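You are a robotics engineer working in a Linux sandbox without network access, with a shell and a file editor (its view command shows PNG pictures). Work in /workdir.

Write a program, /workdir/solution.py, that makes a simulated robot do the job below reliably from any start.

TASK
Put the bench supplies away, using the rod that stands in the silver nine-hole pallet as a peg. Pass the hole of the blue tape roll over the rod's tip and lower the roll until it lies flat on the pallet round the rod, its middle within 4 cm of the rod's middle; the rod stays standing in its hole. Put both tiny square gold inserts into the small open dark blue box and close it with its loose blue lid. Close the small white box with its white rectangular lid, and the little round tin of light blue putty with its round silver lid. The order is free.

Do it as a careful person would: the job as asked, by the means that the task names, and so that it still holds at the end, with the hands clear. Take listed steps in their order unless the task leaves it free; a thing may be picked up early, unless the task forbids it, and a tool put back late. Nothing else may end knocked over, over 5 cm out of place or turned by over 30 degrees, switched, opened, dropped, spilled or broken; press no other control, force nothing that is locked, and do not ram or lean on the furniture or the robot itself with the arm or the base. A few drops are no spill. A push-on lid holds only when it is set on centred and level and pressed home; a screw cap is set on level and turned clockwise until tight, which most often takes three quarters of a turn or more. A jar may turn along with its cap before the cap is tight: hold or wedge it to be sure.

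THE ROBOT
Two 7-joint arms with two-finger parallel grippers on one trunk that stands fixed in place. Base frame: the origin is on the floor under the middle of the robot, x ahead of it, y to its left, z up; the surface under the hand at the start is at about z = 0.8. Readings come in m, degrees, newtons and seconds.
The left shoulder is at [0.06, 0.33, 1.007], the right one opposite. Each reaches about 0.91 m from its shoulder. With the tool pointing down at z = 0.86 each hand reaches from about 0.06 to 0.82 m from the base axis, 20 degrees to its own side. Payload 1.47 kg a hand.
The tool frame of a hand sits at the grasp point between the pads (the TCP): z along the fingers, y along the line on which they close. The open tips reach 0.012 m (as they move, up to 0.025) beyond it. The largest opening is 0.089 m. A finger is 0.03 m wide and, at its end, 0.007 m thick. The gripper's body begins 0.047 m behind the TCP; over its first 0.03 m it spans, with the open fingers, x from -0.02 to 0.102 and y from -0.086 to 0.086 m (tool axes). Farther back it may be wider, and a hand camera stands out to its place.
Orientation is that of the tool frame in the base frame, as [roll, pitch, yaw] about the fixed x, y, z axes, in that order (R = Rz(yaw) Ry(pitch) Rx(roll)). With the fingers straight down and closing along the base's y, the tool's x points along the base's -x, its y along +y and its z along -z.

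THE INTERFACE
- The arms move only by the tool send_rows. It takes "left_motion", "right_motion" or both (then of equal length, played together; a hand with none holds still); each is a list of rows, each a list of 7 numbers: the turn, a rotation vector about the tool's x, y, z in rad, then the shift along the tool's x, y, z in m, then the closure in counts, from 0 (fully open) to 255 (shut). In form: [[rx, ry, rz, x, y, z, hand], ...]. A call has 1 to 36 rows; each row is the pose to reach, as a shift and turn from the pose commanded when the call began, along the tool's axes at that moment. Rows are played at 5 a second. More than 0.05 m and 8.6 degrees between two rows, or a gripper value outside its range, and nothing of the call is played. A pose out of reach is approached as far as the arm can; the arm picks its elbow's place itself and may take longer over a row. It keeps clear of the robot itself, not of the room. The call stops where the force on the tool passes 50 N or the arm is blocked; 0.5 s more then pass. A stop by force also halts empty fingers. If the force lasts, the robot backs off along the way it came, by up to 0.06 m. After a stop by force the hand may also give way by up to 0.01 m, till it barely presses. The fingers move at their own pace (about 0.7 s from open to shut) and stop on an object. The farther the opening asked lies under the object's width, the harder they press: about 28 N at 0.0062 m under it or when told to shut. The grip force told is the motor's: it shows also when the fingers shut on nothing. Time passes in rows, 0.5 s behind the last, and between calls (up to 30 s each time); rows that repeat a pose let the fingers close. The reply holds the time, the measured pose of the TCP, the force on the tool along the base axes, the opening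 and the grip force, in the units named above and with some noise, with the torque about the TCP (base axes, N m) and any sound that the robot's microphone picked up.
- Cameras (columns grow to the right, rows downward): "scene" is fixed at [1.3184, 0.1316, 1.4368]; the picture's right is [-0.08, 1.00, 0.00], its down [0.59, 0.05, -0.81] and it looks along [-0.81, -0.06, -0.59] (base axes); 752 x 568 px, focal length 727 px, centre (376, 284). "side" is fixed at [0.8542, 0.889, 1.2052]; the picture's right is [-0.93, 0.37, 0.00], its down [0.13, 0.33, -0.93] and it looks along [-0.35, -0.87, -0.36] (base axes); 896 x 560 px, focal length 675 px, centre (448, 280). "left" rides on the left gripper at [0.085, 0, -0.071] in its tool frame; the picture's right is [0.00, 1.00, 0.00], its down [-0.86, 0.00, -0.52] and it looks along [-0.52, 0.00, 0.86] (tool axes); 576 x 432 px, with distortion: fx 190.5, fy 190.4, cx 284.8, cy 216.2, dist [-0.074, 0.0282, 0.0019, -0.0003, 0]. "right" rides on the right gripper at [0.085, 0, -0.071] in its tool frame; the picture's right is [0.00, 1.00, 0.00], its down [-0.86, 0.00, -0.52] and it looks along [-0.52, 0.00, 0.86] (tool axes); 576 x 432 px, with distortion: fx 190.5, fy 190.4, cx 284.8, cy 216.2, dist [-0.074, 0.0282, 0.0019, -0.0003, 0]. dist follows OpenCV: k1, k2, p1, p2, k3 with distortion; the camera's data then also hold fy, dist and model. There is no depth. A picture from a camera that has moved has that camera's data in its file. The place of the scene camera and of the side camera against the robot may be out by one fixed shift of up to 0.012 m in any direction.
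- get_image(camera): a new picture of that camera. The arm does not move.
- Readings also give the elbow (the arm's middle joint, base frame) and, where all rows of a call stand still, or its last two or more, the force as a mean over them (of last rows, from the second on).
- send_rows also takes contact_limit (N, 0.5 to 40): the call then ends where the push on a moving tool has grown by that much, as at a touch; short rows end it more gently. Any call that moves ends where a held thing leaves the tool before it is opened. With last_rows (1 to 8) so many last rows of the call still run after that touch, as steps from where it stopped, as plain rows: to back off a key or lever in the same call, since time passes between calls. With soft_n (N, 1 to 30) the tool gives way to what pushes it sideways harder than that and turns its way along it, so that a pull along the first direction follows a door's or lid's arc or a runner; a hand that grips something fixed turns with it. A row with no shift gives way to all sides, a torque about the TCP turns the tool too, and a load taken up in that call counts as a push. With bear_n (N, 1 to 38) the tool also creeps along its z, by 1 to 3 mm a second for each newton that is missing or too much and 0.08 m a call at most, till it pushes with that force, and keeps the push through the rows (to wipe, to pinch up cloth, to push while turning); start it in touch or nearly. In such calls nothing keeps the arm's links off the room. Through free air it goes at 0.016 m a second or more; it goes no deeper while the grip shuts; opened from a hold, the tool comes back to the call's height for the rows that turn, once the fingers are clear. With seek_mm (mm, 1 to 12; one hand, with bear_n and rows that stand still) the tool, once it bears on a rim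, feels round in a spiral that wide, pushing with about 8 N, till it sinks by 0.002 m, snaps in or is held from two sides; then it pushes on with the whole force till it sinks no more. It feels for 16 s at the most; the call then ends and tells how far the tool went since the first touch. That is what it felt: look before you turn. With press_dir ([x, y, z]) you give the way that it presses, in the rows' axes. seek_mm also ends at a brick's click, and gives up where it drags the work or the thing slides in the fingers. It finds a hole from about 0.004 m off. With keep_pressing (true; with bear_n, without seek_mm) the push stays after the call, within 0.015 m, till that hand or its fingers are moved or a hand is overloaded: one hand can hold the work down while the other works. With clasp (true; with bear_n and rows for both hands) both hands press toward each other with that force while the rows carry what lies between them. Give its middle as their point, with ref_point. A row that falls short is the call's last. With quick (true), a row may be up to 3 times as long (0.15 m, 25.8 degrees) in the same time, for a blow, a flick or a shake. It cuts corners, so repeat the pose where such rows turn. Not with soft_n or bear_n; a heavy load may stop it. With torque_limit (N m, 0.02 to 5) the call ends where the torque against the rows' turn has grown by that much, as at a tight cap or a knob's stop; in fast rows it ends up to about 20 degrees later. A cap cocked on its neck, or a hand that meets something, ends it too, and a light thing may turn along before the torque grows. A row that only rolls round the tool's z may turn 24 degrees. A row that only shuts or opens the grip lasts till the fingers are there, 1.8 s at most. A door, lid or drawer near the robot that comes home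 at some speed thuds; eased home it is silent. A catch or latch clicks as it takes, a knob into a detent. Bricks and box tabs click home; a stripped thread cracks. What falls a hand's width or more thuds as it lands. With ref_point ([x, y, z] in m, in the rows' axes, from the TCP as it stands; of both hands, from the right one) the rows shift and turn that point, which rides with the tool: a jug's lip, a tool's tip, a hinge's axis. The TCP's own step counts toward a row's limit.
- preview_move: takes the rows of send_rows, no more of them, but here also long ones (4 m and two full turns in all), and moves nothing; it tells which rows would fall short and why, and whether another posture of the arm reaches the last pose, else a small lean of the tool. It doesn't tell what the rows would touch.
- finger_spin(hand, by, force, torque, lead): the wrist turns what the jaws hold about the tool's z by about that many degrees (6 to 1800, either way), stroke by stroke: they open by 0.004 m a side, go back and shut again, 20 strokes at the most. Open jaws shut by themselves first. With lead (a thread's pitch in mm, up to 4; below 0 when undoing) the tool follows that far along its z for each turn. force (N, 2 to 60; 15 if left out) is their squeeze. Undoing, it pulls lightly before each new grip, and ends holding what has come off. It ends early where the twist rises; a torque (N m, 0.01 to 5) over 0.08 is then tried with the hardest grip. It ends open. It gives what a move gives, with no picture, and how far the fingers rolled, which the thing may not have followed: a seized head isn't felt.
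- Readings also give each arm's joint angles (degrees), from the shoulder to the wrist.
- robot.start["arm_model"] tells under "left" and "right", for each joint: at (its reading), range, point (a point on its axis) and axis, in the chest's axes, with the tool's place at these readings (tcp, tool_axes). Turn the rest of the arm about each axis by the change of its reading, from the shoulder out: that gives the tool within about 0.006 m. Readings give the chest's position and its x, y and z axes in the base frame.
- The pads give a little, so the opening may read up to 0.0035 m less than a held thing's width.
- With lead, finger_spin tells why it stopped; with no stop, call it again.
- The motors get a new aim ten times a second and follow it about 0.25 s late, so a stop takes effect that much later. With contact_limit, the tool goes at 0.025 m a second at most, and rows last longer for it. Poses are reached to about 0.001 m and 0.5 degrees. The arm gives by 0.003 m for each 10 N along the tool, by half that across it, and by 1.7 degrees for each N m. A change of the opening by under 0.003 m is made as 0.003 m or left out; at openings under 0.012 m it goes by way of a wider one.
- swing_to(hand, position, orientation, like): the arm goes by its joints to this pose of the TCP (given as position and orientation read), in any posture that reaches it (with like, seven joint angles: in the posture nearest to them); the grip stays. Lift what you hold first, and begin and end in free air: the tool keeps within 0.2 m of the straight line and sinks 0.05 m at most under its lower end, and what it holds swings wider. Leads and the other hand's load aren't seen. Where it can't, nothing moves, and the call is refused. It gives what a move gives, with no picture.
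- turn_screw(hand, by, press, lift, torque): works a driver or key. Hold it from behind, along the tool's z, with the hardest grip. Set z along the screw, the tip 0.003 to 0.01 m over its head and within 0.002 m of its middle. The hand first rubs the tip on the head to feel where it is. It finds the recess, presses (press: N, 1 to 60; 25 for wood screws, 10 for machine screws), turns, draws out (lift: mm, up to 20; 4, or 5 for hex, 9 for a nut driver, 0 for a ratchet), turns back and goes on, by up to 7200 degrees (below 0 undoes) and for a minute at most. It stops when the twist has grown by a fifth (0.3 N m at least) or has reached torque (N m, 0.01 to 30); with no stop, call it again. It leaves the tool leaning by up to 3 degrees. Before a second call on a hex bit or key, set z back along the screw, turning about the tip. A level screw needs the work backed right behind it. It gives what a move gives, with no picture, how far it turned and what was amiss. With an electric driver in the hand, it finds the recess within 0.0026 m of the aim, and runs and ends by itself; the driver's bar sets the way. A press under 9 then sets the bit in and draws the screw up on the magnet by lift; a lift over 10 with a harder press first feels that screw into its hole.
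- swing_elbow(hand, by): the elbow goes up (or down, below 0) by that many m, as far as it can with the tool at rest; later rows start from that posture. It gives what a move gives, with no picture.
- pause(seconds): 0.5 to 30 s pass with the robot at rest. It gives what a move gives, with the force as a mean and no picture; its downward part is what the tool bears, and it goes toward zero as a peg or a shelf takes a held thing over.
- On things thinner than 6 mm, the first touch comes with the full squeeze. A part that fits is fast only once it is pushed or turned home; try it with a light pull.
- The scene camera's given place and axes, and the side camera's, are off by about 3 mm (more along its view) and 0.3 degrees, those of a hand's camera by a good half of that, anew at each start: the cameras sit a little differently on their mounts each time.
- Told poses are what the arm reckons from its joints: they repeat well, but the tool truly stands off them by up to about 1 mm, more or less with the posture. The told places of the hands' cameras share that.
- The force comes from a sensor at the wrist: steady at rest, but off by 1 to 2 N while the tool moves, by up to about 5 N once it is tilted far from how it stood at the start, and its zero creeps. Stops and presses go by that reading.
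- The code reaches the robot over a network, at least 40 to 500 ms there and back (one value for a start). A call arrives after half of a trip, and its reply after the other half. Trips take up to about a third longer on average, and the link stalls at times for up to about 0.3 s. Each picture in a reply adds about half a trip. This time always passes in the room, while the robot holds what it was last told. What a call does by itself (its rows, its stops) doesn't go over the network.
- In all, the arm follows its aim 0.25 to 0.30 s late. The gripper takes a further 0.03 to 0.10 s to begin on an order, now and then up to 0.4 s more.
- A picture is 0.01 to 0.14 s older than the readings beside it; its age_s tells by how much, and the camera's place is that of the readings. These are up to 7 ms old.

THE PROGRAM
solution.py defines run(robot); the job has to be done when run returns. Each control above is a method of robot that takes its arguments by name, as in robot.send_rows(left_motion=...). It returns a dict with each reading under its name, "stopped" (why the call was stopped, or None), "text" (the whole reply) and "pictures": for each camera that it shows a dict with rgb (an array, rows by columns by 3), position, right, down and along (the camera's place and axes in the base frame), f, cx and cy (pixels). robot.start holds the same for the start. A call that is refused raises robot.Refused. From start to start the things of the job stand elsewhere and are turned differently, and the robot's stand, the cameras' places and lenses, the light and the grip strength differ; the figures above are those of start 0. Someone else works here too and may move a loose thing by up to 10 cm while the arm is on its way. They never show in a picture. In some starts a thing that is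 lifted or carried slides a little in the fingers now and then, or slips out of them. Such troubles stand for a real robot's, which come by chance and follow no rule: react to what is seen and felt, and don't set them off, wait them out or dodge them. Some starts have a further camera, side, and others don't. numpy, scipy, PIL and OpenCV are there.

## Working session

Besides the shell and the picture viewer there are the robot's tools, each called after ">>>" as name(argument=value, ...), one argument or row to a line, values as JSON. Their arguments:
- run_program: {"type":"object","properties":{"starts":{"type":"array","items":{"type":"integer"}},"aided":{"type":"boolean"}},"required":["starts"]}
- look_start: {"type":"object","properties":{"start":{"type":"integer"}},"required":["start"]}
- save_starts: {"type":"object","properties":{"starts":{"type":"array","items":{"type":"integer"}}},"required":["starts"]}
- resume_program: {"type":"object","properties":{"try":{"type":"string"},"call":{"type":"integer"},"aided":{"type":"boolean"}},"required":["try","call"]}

Start 0 reads:
time_s: 0.0
left_position: [0.3409, 0.3138, 1.1082]
left_orientation: [180.0, 0.0, -179.8]
left_wrist_force: [0.0, 0.0, 0.0]
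left_torque: [0.0, 0.0, 0.0]
left_finger_gap: 0.0888
left_finger_force: 0.1
left_joint angles: [80.6, -60.7, -37.6, 122.9, -34.1, 108.4, -131.9]
left_elbow: [0.0529, 0.5668, 1.187]
right_position: [0.4626, -0.0048, 1.0715]
right_orientation: [-180.0, 0.0, -180.0]
right_wrist_force: [0.0, 0.0, 0.0]
right_torque: [0.0, 0.0, 0.0]
right_finger_gap: 0.0888
right_finger_force: 0.0
right_joint angles: [27.8, 8.0, 12.2, 90.3, -1.7, 81.9, -139.8]
right_elbow: [0.136, -0.2781, 1.2899]
chest position: [0.0001, 0.0, 1.0069]
chest axes: [[1.0, -0.0004, 0.0], [0.0004, 1.0, 0.0], [0.0, 0.0, 1.0]]
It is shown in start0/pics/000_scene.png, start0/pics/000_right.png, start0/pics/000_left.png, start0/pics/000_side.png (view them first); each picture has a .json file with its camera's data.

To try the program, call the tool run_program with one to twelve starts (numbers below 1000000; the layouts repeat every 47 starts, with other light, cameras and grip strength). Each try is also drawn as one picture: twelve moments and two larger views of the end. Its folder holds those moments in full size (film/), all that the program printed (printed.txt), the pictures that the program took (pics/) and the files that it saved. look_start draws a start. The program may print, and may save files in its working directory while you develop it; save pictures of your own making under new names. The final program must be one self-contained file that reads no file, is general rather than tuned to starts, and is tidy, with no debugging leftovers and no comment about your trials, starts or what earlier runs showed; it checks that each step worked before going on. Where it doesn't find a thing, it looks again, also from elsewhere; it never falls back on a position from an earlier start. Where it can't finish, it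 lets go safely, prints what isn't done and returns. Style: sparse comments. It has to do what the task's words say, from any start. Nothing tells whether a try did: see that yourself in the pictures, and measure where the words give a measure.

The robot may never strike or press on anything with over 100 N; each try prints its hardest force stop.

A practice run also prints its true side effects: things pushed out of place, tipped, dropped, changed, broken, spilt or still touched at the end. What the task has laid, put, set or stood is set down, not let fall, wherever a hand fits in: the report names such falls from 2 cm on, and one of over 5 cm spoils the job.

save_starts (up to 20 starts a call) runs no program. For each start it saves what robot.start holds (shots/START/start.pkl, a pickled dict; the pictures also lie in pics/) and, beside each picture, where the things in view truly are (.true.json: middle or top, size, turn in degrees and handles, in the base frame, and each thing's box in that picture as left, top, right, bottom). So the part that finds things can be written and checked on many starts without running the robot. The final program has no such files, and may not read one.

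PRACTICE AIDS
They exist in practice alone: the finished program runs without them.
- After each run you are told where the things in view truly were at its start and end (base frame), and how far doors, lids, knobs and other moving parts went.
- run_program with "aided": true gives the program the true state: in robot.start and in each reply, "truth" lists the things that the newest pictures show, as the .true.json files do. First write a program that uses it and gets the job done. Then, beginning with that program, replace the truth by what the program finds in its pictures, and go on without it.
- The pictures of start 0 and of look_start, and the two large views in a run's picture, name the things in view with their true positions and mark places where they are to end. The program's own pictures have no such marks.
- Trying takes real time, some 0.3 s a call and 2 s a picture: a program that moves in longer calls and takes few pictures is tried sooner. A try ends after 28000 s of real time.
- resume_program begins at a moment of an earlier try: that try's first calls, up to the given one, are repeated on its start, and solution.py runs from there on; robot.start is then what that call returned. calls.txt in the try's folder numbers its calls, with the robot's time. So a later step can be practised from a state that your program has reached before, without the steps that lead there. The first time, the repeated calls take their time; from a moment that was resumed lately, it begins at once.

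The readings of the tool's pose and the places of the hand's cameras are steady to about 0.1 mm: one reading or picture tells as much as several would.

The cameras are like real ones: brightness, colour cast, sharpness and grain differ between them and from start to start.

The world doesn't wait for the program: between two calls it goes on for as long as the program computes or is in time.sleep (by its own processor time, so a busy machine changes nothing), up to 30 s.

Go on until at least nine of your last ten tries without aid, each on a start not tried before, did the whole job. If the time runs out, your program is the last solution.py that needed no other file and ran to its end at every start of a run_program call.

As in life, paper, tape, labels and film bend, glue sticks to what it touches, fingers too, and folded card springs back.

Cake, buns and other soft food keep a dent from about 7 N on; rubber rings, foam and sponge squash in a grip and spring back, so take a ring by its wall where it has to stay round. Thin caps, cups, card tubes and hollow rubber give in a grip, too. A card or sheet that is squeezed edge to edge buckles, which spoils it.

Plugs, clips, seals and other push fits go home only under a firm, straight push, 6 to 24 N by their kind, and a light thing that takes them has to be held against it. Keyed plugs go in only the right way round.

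```bash
cd /workdir; ls -laR . | head -50; cat start0/pics/*.json; nproc; free -g; python3 -V; pip list 2>/dev/null
```

```text
.:
total 16
drwxr-xr-x  4 agent agent 4096 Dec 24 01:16 .
drwxr-xr-x 22 root  root  4096 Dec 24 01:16 ..
drwxr-xr-x  2 agent agent 4096 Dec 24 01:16 pics
drwxr-xr-x  3 agent agent 4096 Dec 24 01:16 start0

./pics:
total 8
drwxr-xr-x 2 agent agent 4096 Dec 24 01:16 .
drwxr-xr-x 4 agent agent 4096 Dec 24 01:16 ..

./start0:
total 12
drwxr-xr-x 3 agent agent 4096 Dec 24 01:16 .
drwxr-xr-x 4 agent agent 4096 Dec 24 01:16 ..
drwxr-xr-x 2 agent agent 4096 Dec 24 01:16 pics

./start0/pics:
total 2004
drwxr-xr-x 2 agent agent   4096 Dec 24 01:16 .
drwxr-xr-x 3 agent agent   4096 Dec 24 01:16 ..
-rw-r--r-- 1 agent agent    273 Jan  1  1970 000_left.json
-rw-r--r-- 1 agent agent 369425 Jan  1  1970 000_left.png
-rw-r--r-- 1 agent agent    276 Jan  1  1970 000_right.json
-rw-r--r-- 1 agent agent 339068 Jan  1  1970 000_right.png
-rw-r--r-- 1 agent agent    197 Jan  1  1970 000_scene.json
-rw-r--r-- 1 agent agent 544288 Jan  1  1970 000_scene.png
-rw-r--r-- 1 agent agent    196 Jan  1  1970 000_side.json
-rw-r--r-- 1 agent agent 766248 Jan  1  1970 000_side.png
{"position": [0.2557, 0.3134, 1.1785], "right": [-0.0029, 1.0, -0.0006], "down": [0.8564, 0.0028, 0.5163], "along": [0.5163, 0.001, -0.8564], "f": 190.5, "cx": 284.8, "cy": 216.2, "fy": 190.4, "dist": [-0.074, 0.0282, 0.0019, -0.0003, 0], "model": "radial", "age_s": 0.024}{"position": [0.3781, -0.0045, 1.1422], "right": [0.0009, 1.0, -0.0002], "down": [0.8563, -0.0007, 0.5166], "along": [0.5166, -0.0007, -0.8563], "f": 190.5, "cx": 284.8, "cy": 216.2, "fy": 190.4, "dist": [-0.074, 0.0282, 0.0019, -0.0003, 0], "model": "radial", "age_s": 0.041}{"position": [1.3184, 0.1316, 1.4368], "right": [-0.0781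, 0.9969, 0.0], "down": [0.5871, 0.046, -0.8082], "along": [-0.8058, -0.0631, -0.5889], "f": 727.0, "cx": 376.0, "cy": 284.0, "age_s": 0.033}{"position": [0.8542, 0.889, 1.2052], "right": [-0.9287, 0.3709, 0.0], "down": [0.1334, 0.3341, -0.933], "along": [-0.3461, -0.8665, -0.3598], "f": 674.9, "cx": 448.0, "cy": 280.0, "age_s": 0.033}2
               total        used        free      shared  buff/cache   available
Mem:               3           0           3           0           0           3
Swap:              0           0           0
Python 3.13.15
```

View /workdir/start0/pics/000_scene.png

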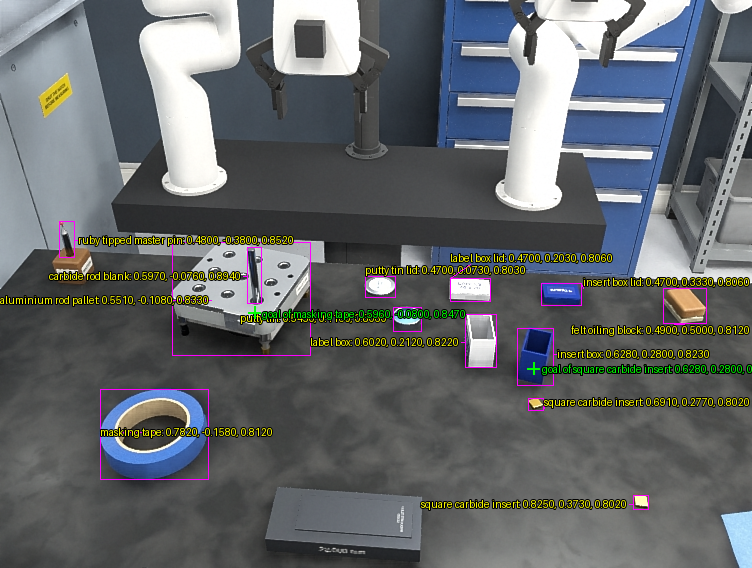

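View /workdir/start0/pics/000_right.png

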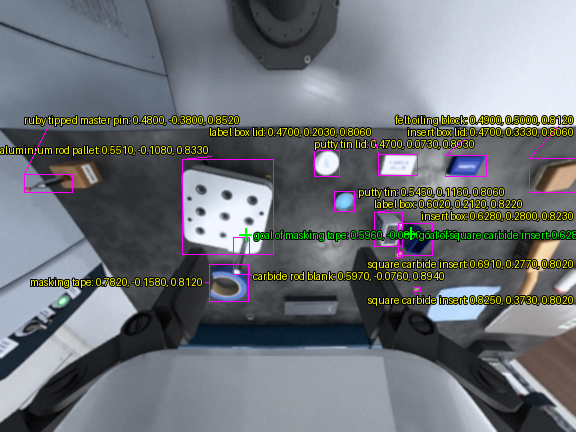

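View /workdir/start0/pics/000_left.png

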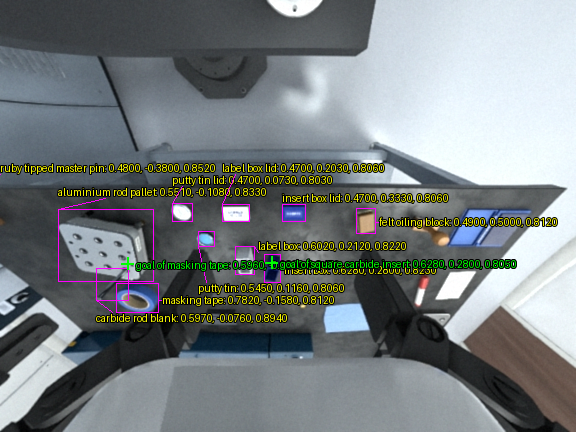

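View /workdir/start0/pics/000_side.png

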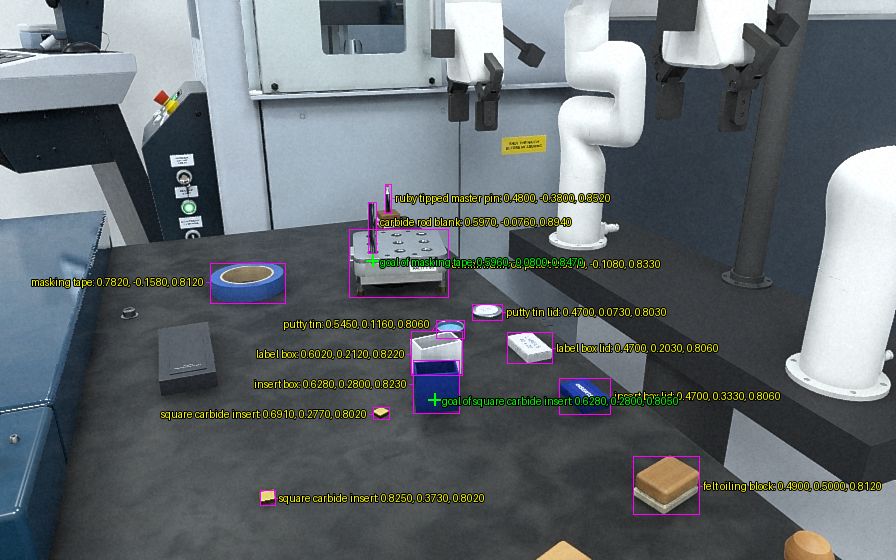

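>>> save_starts(
  starts=[0,1,2,3,4,5,6,7,8,9,10,11,12,13,14,15,16,17,18,19],
)

```text
shots/0: start.pkl, pics/000_scene.true.json, pics/000_right.true.json, pics/000_left.true.json, pics/000_side.true.json
shots/1: start.pkl, pics/000_scene.true.json, pics/000_right.true.json, pics/000_left.true.json, pics/000_side.true.json
shots/2: start.pkl, pics/000_scene.true.json, pics/000_right.true.json, pics/000_left.true.json, pics/000_side.true.json
shots/3: start.pkl, pics/000_scene.true.json, pics/000_right.true.json, pics/000_left.true.json, pics/000_side.true.json
shots/4: start.pkl, pics/000_scene.true.json, pics/000_right.true.json, pics/000_left.true.json, pics/000_side.true.json
shots/5: start.pkl, pics/000_scene.true.json, pics/000_right.true.json, pics/000_left.true.json, pics/000_side.true.json
shots/6: start.pkl, pics/000_scene.true.json, pics/000_right.true.json, pics/000_left.true.json, pics/000_side.true.json
shots/7: start.pkl, pics/000_scene.true.json, pics/000_right.true.json, pics/000_left.true.json, pics/000_side.true.json
shots/8: start.pkl, pics/000_scene.true.json, pics/000_right.true.json, pics/000_left.true.json, pics/000_side.true.json
shots/9: start.pkl, pics/000_scene.true.json, pics/000_right.true.json, pics/000_left.true.json, pics/000_side.true.json
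shots/10: start.pkl, pics/000_scene.true.json, pics/000_right.true.json, pics/000_left.true.json, pics/000_side.true.json
shots/11: start.pkl, pics/000_scene.true.json, pics/000_right.true.json, pics/000_left.true.json, pics/000_side.true.json
shots/12: start.pkl, pics/000_scene.true.json, pics/000_right.true.json, pics/000_left.true.json, pics/000_side.true.json
shots/13: start.pkl, pics/000_scene.true.json, pics/000_right.true.json, pics/000_left.true.json, pics/000_side.true.json
shots/14: start.pkl, pics/000_scene.true.json, pics/000_right.true.json, pics/000_left.true.json, pics/000_side.true.json
shots/15: start.pkl, pics/000_scene.true.json, pics/000_right.true.json, pics/000_left.true.json, pics/000_side.true.json
shots/16: start.pkl, pics/000_scene.true.json, pics/000_right.true.json, pics/000_left.true.json, pics/000_side.true.json
shots/17: start.pkl, pics/000_scene.true.json, pics/000_right.true.json, pics/000_left.true.json, pics/000_side.true.json
shots/18: start.pkl, pics/000_scene.true.json, pics/000_right.true.json, pics/000_left.true.json, pics/000_side.true.json
shots/19: start.pkl, pics/000_scene.true.json, pics/000_right.true.json, pics/000_left.true.json, pics/000_side.true.json
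```

```bash
cd /workdir; ls -R shots/0; cat shots/0/pics/000_scene.true.json; python3 -c "
import pickle
d=pickle.load(open('shots/0/start.pkl','rb'))
for k,v in d.items():
    if k=='pictures':
        for c,p in v.items(): print(c,{a:(b if a!='rgb' else (b.shape,b.dtype)) for a,b in p.items()})
    else: print(k,repr(v))
"; python3 -c "
import numpy,scipy,cv2,PIL;print(numpy.__version__,scipy.__version__,cv2.__version__)
import importlib.metadata as m
print([d.name for d in m.distributions()])"; which gcc g++ cc
```

```text
shots/0:
pics
start.pkl

shots/0/pics:
000_left.json
000_left.png
000_left.true.json
000_right.json
000_right.png
000_right.true.json
000_scene.json
000_scene.png
000_scene.true.json
000_side.json
000_side.png
000_side.true.json
{"time_s": 0.0, "things": [{"name": "masking tape", "centre": [0.782, -0.158, 0.812], "size": [0.112, 0.112, 0.025], "yaw": -160.0, "tilt": 0, "foot_top_z": [0.8, 0.825], "box": [100, 389, 208, 479]}, {"name": "aluminium rod pallet", "centre": [0.551, -0.108, 0.833], "size": [0.15, 0.14, 0.065], "yaw": 166.0, "tilt": 0, "foot_top_z": [0.8, 0.865], "box": [172, 242, 310, 355]}, {"name": "square carbide insert", "centre": [0.691, 0.277, 0.802], "size": [0.013, 0.013, 0.005], "yaw": 114.0, "tilt": 0, "foot_top_z": [0.8, 0.805], "box": [528, 398, 543, 410]}, {"name": "insert box", "centre": [0.628, 0.28, 0.823], "size": [0.031, 0.047, 0.047], "yaw": 75.0, "tilt": 0, "foot_top_z": [0.8, 0.847], "box": [517, 328, 553, 385]}, {"name": "square carbide insert", "centre": [0.825, 0.373, 0.802], "size": [0.013, 0.013, 0.005], "yaw": -95.0, "tilt": 0, "foot_top_z": [0.8, 0.805], "box": [633, 495, 648, 509]}, {"name": "label box", "centre": [0.602, 0.212, 0.822], "size": [0.031, 0.053, 0.044], "yaw": 94.0, "tilt": 0, "foot_top_z": [0.8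, 0.844], "box": [465, 314, 496, 367]}, {"name": "putty tin", "centre": [0.545, 0.116, 0.806], "size": [0.038, 0.038, 0.011], "yaw": 30.0, "tilt": 0, "foot_top_z": [0.8, 0.811], "box": [393, 307, 421, 331]}, {"name": "carbide rod blank", "centre": [0.597, -0.076, 0.894], "size": [0.01, 0.01, 0.1], "yaw": 166.0, "tilt": 0, "foot_top_z": [0.844, 0.944], "box": [247, 247, 261, 303]}, {"name": "putty tin lid", "centre": [0.47, 0.073, 0.803], "size": [0.046, 0.046, 0.006], "yaw": 180.0, "tilt": 0, "foot_top_z": [0.8, 0.806], "box": [365, 276, 395, 297]}, {"name": "insert box lid", "centre": [0.47, 0.333, 0.806], "size": [0.035, 0.051, 0.012], "yaw": 180.0, "tilt": 0, "foot_top_z": [0.8, 0.812], "box": [541, 283, 581, 305]}, {"name": "label box lid", "centre": [0.47, 0.203, 0.806], "size": [0.035, 0.057, 0.012], "yaw": 180.0, "tilt": 0, "foot_top_z": [0.8, 0.812], "box": [450, 278, 490, 301]}, {"name": "felt oiling block", "centre": [0.49, 0.5, 0.812], "size": [0.05, 0.034, 0.024], "yaw": -165.0, "tilt": 0, "foot_top_z": [0.8, 0.824], "box": [663, 288, 706, 323]}, {"name": "ruby tipped master pin", "centre": [0.48, -0.38, 0.852], "size": [0.01, 0.01, 0.088], "yaw": 180.0, "tilt": 0, "foot_top_z": [0.808, 0.896], "box": [59, 221, 74, 257]}]}stopped None
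text 'time_s: 0.0\nleft_position: [0.3409, 0.3138, 1.1082]\nleft_orientation: [180.0, 0.0, -179.8]\nleft_wrist_force: [0.0, 0.0, 0.0]\nleft_torque: [0.0, 0.0, 0.0]\nleft_finger_gap: 0.0888\nleft_finger_force: 0.1\nleft_joint angles: [80.6, -60.7, -37.6, 122.9, -34.1, 108.4, -131.9]\nleft_elbow: [0.0529, 0.5668, 1.187]\nright_position: [0.4626, -0.0048, 1.0715]\nright_orientation: [-180.0, 0.0, -180.0]\nright_wrist_force: [0.0, 0.0, 0.0]\nright_torque: [0.0, 0.0, 0.0]\nright_finger_gap: 0.0888\nright_finger_force: 0.0\nright_joint angles: [27.8, 8.0, 12.2, 90.3, -1.7, 81.9, -139.8]\nright_elbow: [0.136, -0.2781, 1.2899]\nchest position: [0.0001, 0.0, 1.0069]\nchest axes: [[1.0, -0.0004, 0.0], [0.0004, 1.0, 0.0], [0.0, 0.0, 1.0]]'
time_s 0.0
left_position [0.3409, 0.3138, 1.1082]
left_orientation [180.0, 0.0, -179.8]
left_wrist_force [0.0, 0.0, 0.0]
left_torque [0.0, 0.0, 0.0]
left_finger_gap 0.0888
left_finger_force 0.1
left_joint angles [80.6, -60.7, -37.6, 122.9, -34.1, 108.4, -131.9]
left_elbow [0.0529, 0.5668, 1.187]
right_position [0.4626, -0.0048, 1.0715]
right_orientation [-180.0, 0.0, -180.0]
right_wrist_force [0.0, 0.0, 0.0]
right_torque [0.0, 0.0, 0.0]
right_finger_gap 0.0888
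right_finger_force 0.0
right_joint angles [27.8, 8.0, 12.2, 90.3, -1.7, 81.9, -139.8]
right_elbow [0.136, -0.2781, 1.2899]
chest position [0.0001, 0.0, 1.0069]
chest axes [[1.0, -0.0004, 0.0], [0.0004, 1.0, 0.0], [0.0, 0.0, 1.0]]
scene {'position': array([1.3184, 0.1316, 1.4368]), 'right': array([-0.0781,  0.9969,  0.    ]), 'down': array([ 0.5871,  0.046 , -0.8082]), 'along': array([-0.8058, -0.0631, -0.5889]), 'f': 727.0, 'cx': 376.0, 'cy': 284.0, 'age_s': 0.033, 'rgb': ((568, 752, 3), dtype('uint8'))}
right {'position': array([ 0.3781, -0.0045,  1.1422]), 'right': array([ 9.e-04,  1.e+00, -2.e-04]), 'down': array([ 8.563e-01, -7.000e-04,  5.166e-01]), 'along': array([ 5.166e-01, -7.000e-04, -8.563e-01]), 'f': 190.5, 'cx': 284.8, 'cy': 216.2, 'fy': 190.4, 'dist': array([-0.074 ,  0.0282,  0.0019, -0.0003,  0.    ]), 'model': 'radial', 'age_s': 0.041, 'rgb': ((432, 576, 3), dtype('uint8'))}
left {'position': array([0.2557, 0.3134, 1.1785]), 'right': array([-2.9e-03,  1.0e+00, -6.0e-04]), 'down': array([0.8564, 0.0028, 0.5163]), 'along': array([ 0.5163,  0.001 , -0.8564]), 'f': 190.5, 'cx': 284.8, 'cy': 216.2, 'fy': 190.4, 'dist': array([-0.074 ,  0.0282,  0.0019, -0.0003,  0.    ]), 'model': 'radial', 'age_s': 0.024, 'rgb': ((432, 576, 3), dtype('uint8'))}
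side {'position': array([0.8542, 0.889 , 1.2052]), 'right': array([-0.9287,  0.3709,  0.    ]), 'down': array([ 0.1334,  0.3341, -0.933 ]), 'along': array([-0.3461, -0.8665, -0.3598]), 'f': 674.9, 'cx': 448.0, 'cy': 280.0, 'age_s': 0.033, 'rgb': ((560, 896, 3), dtype('uint8'))}
arm_model {'left': {'at': [80.6, -60.72, -37.65, 122.87, -34.11, 108.37, -131.91], 'range': [[-175.0, 175.0], [-116.0, 118.0], [-175.0, 175.0], [-3.0, 181.0], [-175.0, 175.0], [-95.0, 178.0], [-175.0, 175.0]], 'point': [[0.06, 0.33, 0.0], [0.06, 0.33, 0.0], [0.0183, 0.5821, 0.1433], [0.0532, 0.5673, 0.1796], [0.29, 0.3703, 0.3482], [0.29, 0.3703, 0.3482], [0.3408, 0.3139, 0.2512]], 'axis': [[0.0, 0.0, -1.0], [0.9866, 0.1633, 0.0], [0.1425, -0.8605, -0.4891], [0.7324, 0.424, -0.5327], [-0.6365, 0.7041, -0.3146], [0.7419, 0.6705, -0.0005], [0.0007, -0.0001, 1.0]], 'slides': [False, False, False, False, False, False, False], 'tcp': [0.3407, 0.3139, 0.1014], 'tool_axes': [[-1.0, -0.0034, 0.0007], [-0.0034, 1.0, 0.0001], [-0.0007, 0.0001, -1.0]]}, 'right': {'at': [27.82, 7.95, 12.19, 90.32, -1.67, 81.93, -139.84], 'range': [[-175.0, 175.0], [-116.0, 118.0], [-175.0, 175.0], [-3.0, 181.0], [-175.0, 175.0], [-95.0, 178.0], [-175.0, 175.0]], 'point': [[0.06, -0.33, 0.0], [0.06, -0.33, 0.0], [0.0959, -0.3111, 0.2902], [0.1356, -0.2775, 0.2831], [0.4046, -0.0537, 0.3116], [0.4046, -0.0537, 0.3116], [0.4627, -0.0047, 0.2146]], 'axis': [[0.0, 0.0, 1.0], [-0.4668, 0.8844, 0.0], [0.1224, 0.0646, 0.9904], [-0.6412, 0.7668, 0.0292], [0.7568, 0.6383, -0.1407], [-0.6447, 0.7645, 0.0004], [-0.0005, 0.0001, -1.0]], 'slides': [False, False, False, False, False, False, False], 'tcp': [0.4626, -0.0046, 0.0648], 'tool_axes': [[-1.0, 0.0003, 0.0005], [0.0003, 1.0, 0.0001], [-0.0005, 0.0001, -1.0]]}}
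2.3.5 1.16.1 4.12.0
['opencv-python-headless', 'PyOpenGL', 'scipy', 'pillow', 'fsspec', 'numpy', 'absl-py', 'glfw', 'mujoco', 'etils', 'typing_extensions', 'importlib_resources', 'zipp']which: no gcc in (/usr/local/sbin:/usr/local/bin:/usr/sbin:/usr/bin:/sbin:/bin)
which: no g++ in (/usr/local/sbin:/usr/local/bin:/usr/sbin:/usr/bin:/sbin:/bin)
which: no cc in (/usr/local/sbin:/usr/local/bin:/usr/sbin:/usr/bin:/sbin:/bin)
```

>>> save_starts(
  starts=[20,21,22,23,24,25,26,27,28,29,30],
)

```text
shots/20: start.pkl, pics/000_scene.true.json, pics/000_right.true.json, pics/000_left.true.json, pics/000_side.true.json
shots/21: start.pkl, pics/000_scene.true.json, pics/000_right.true.json, pics/000_left.true.json, pics/000_side.true.json
shots/22: start.pkl, pics/000_scene.true.json, pics/000_right.true.json, pics/000_left.true.json, pics/000_side.true.json
shots/23: start.pkl, pics/000_scene.true.json, pics/000_right.true.json, pics/000_left.true.json, pics/000_side.true.json
shots/24: start.pkl, pics/000_scene.true.json, pics/000_right.true.json, pics/000_left.true.json, pics/000_side.true.json
shots/25: start.pkl, pics/000_scene.true.json, pics/000_right.true.json, pics/000_left.true.json, pics/000_side.true.json
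shots/26: start.pkl, pics/000_scene.true.json, pics/000_right.true.json, pics/000_left.true.json, pics/000_side.true.json
shots/27: start.pkl, pics/000_scene.true.json, pics/000_right.true.json, pics/000_left.true.json, pics/000_side.true.json
shots/28: start.pkl, pics/000_scene.true.json, pics/000_right.true.json, pics/000_left.true.json, pics/000_side.true.json
shots/29: start.pkl, pics/000_scene.true.json, pics/000_right.true.json, pics/000_left.true.json, pics/000_side.true.json
shots/30: start.pkl, pics/000_scene.true.json, pics/000_right.true.json, pics/000_left.true.json, pics/000_side.true.json
```

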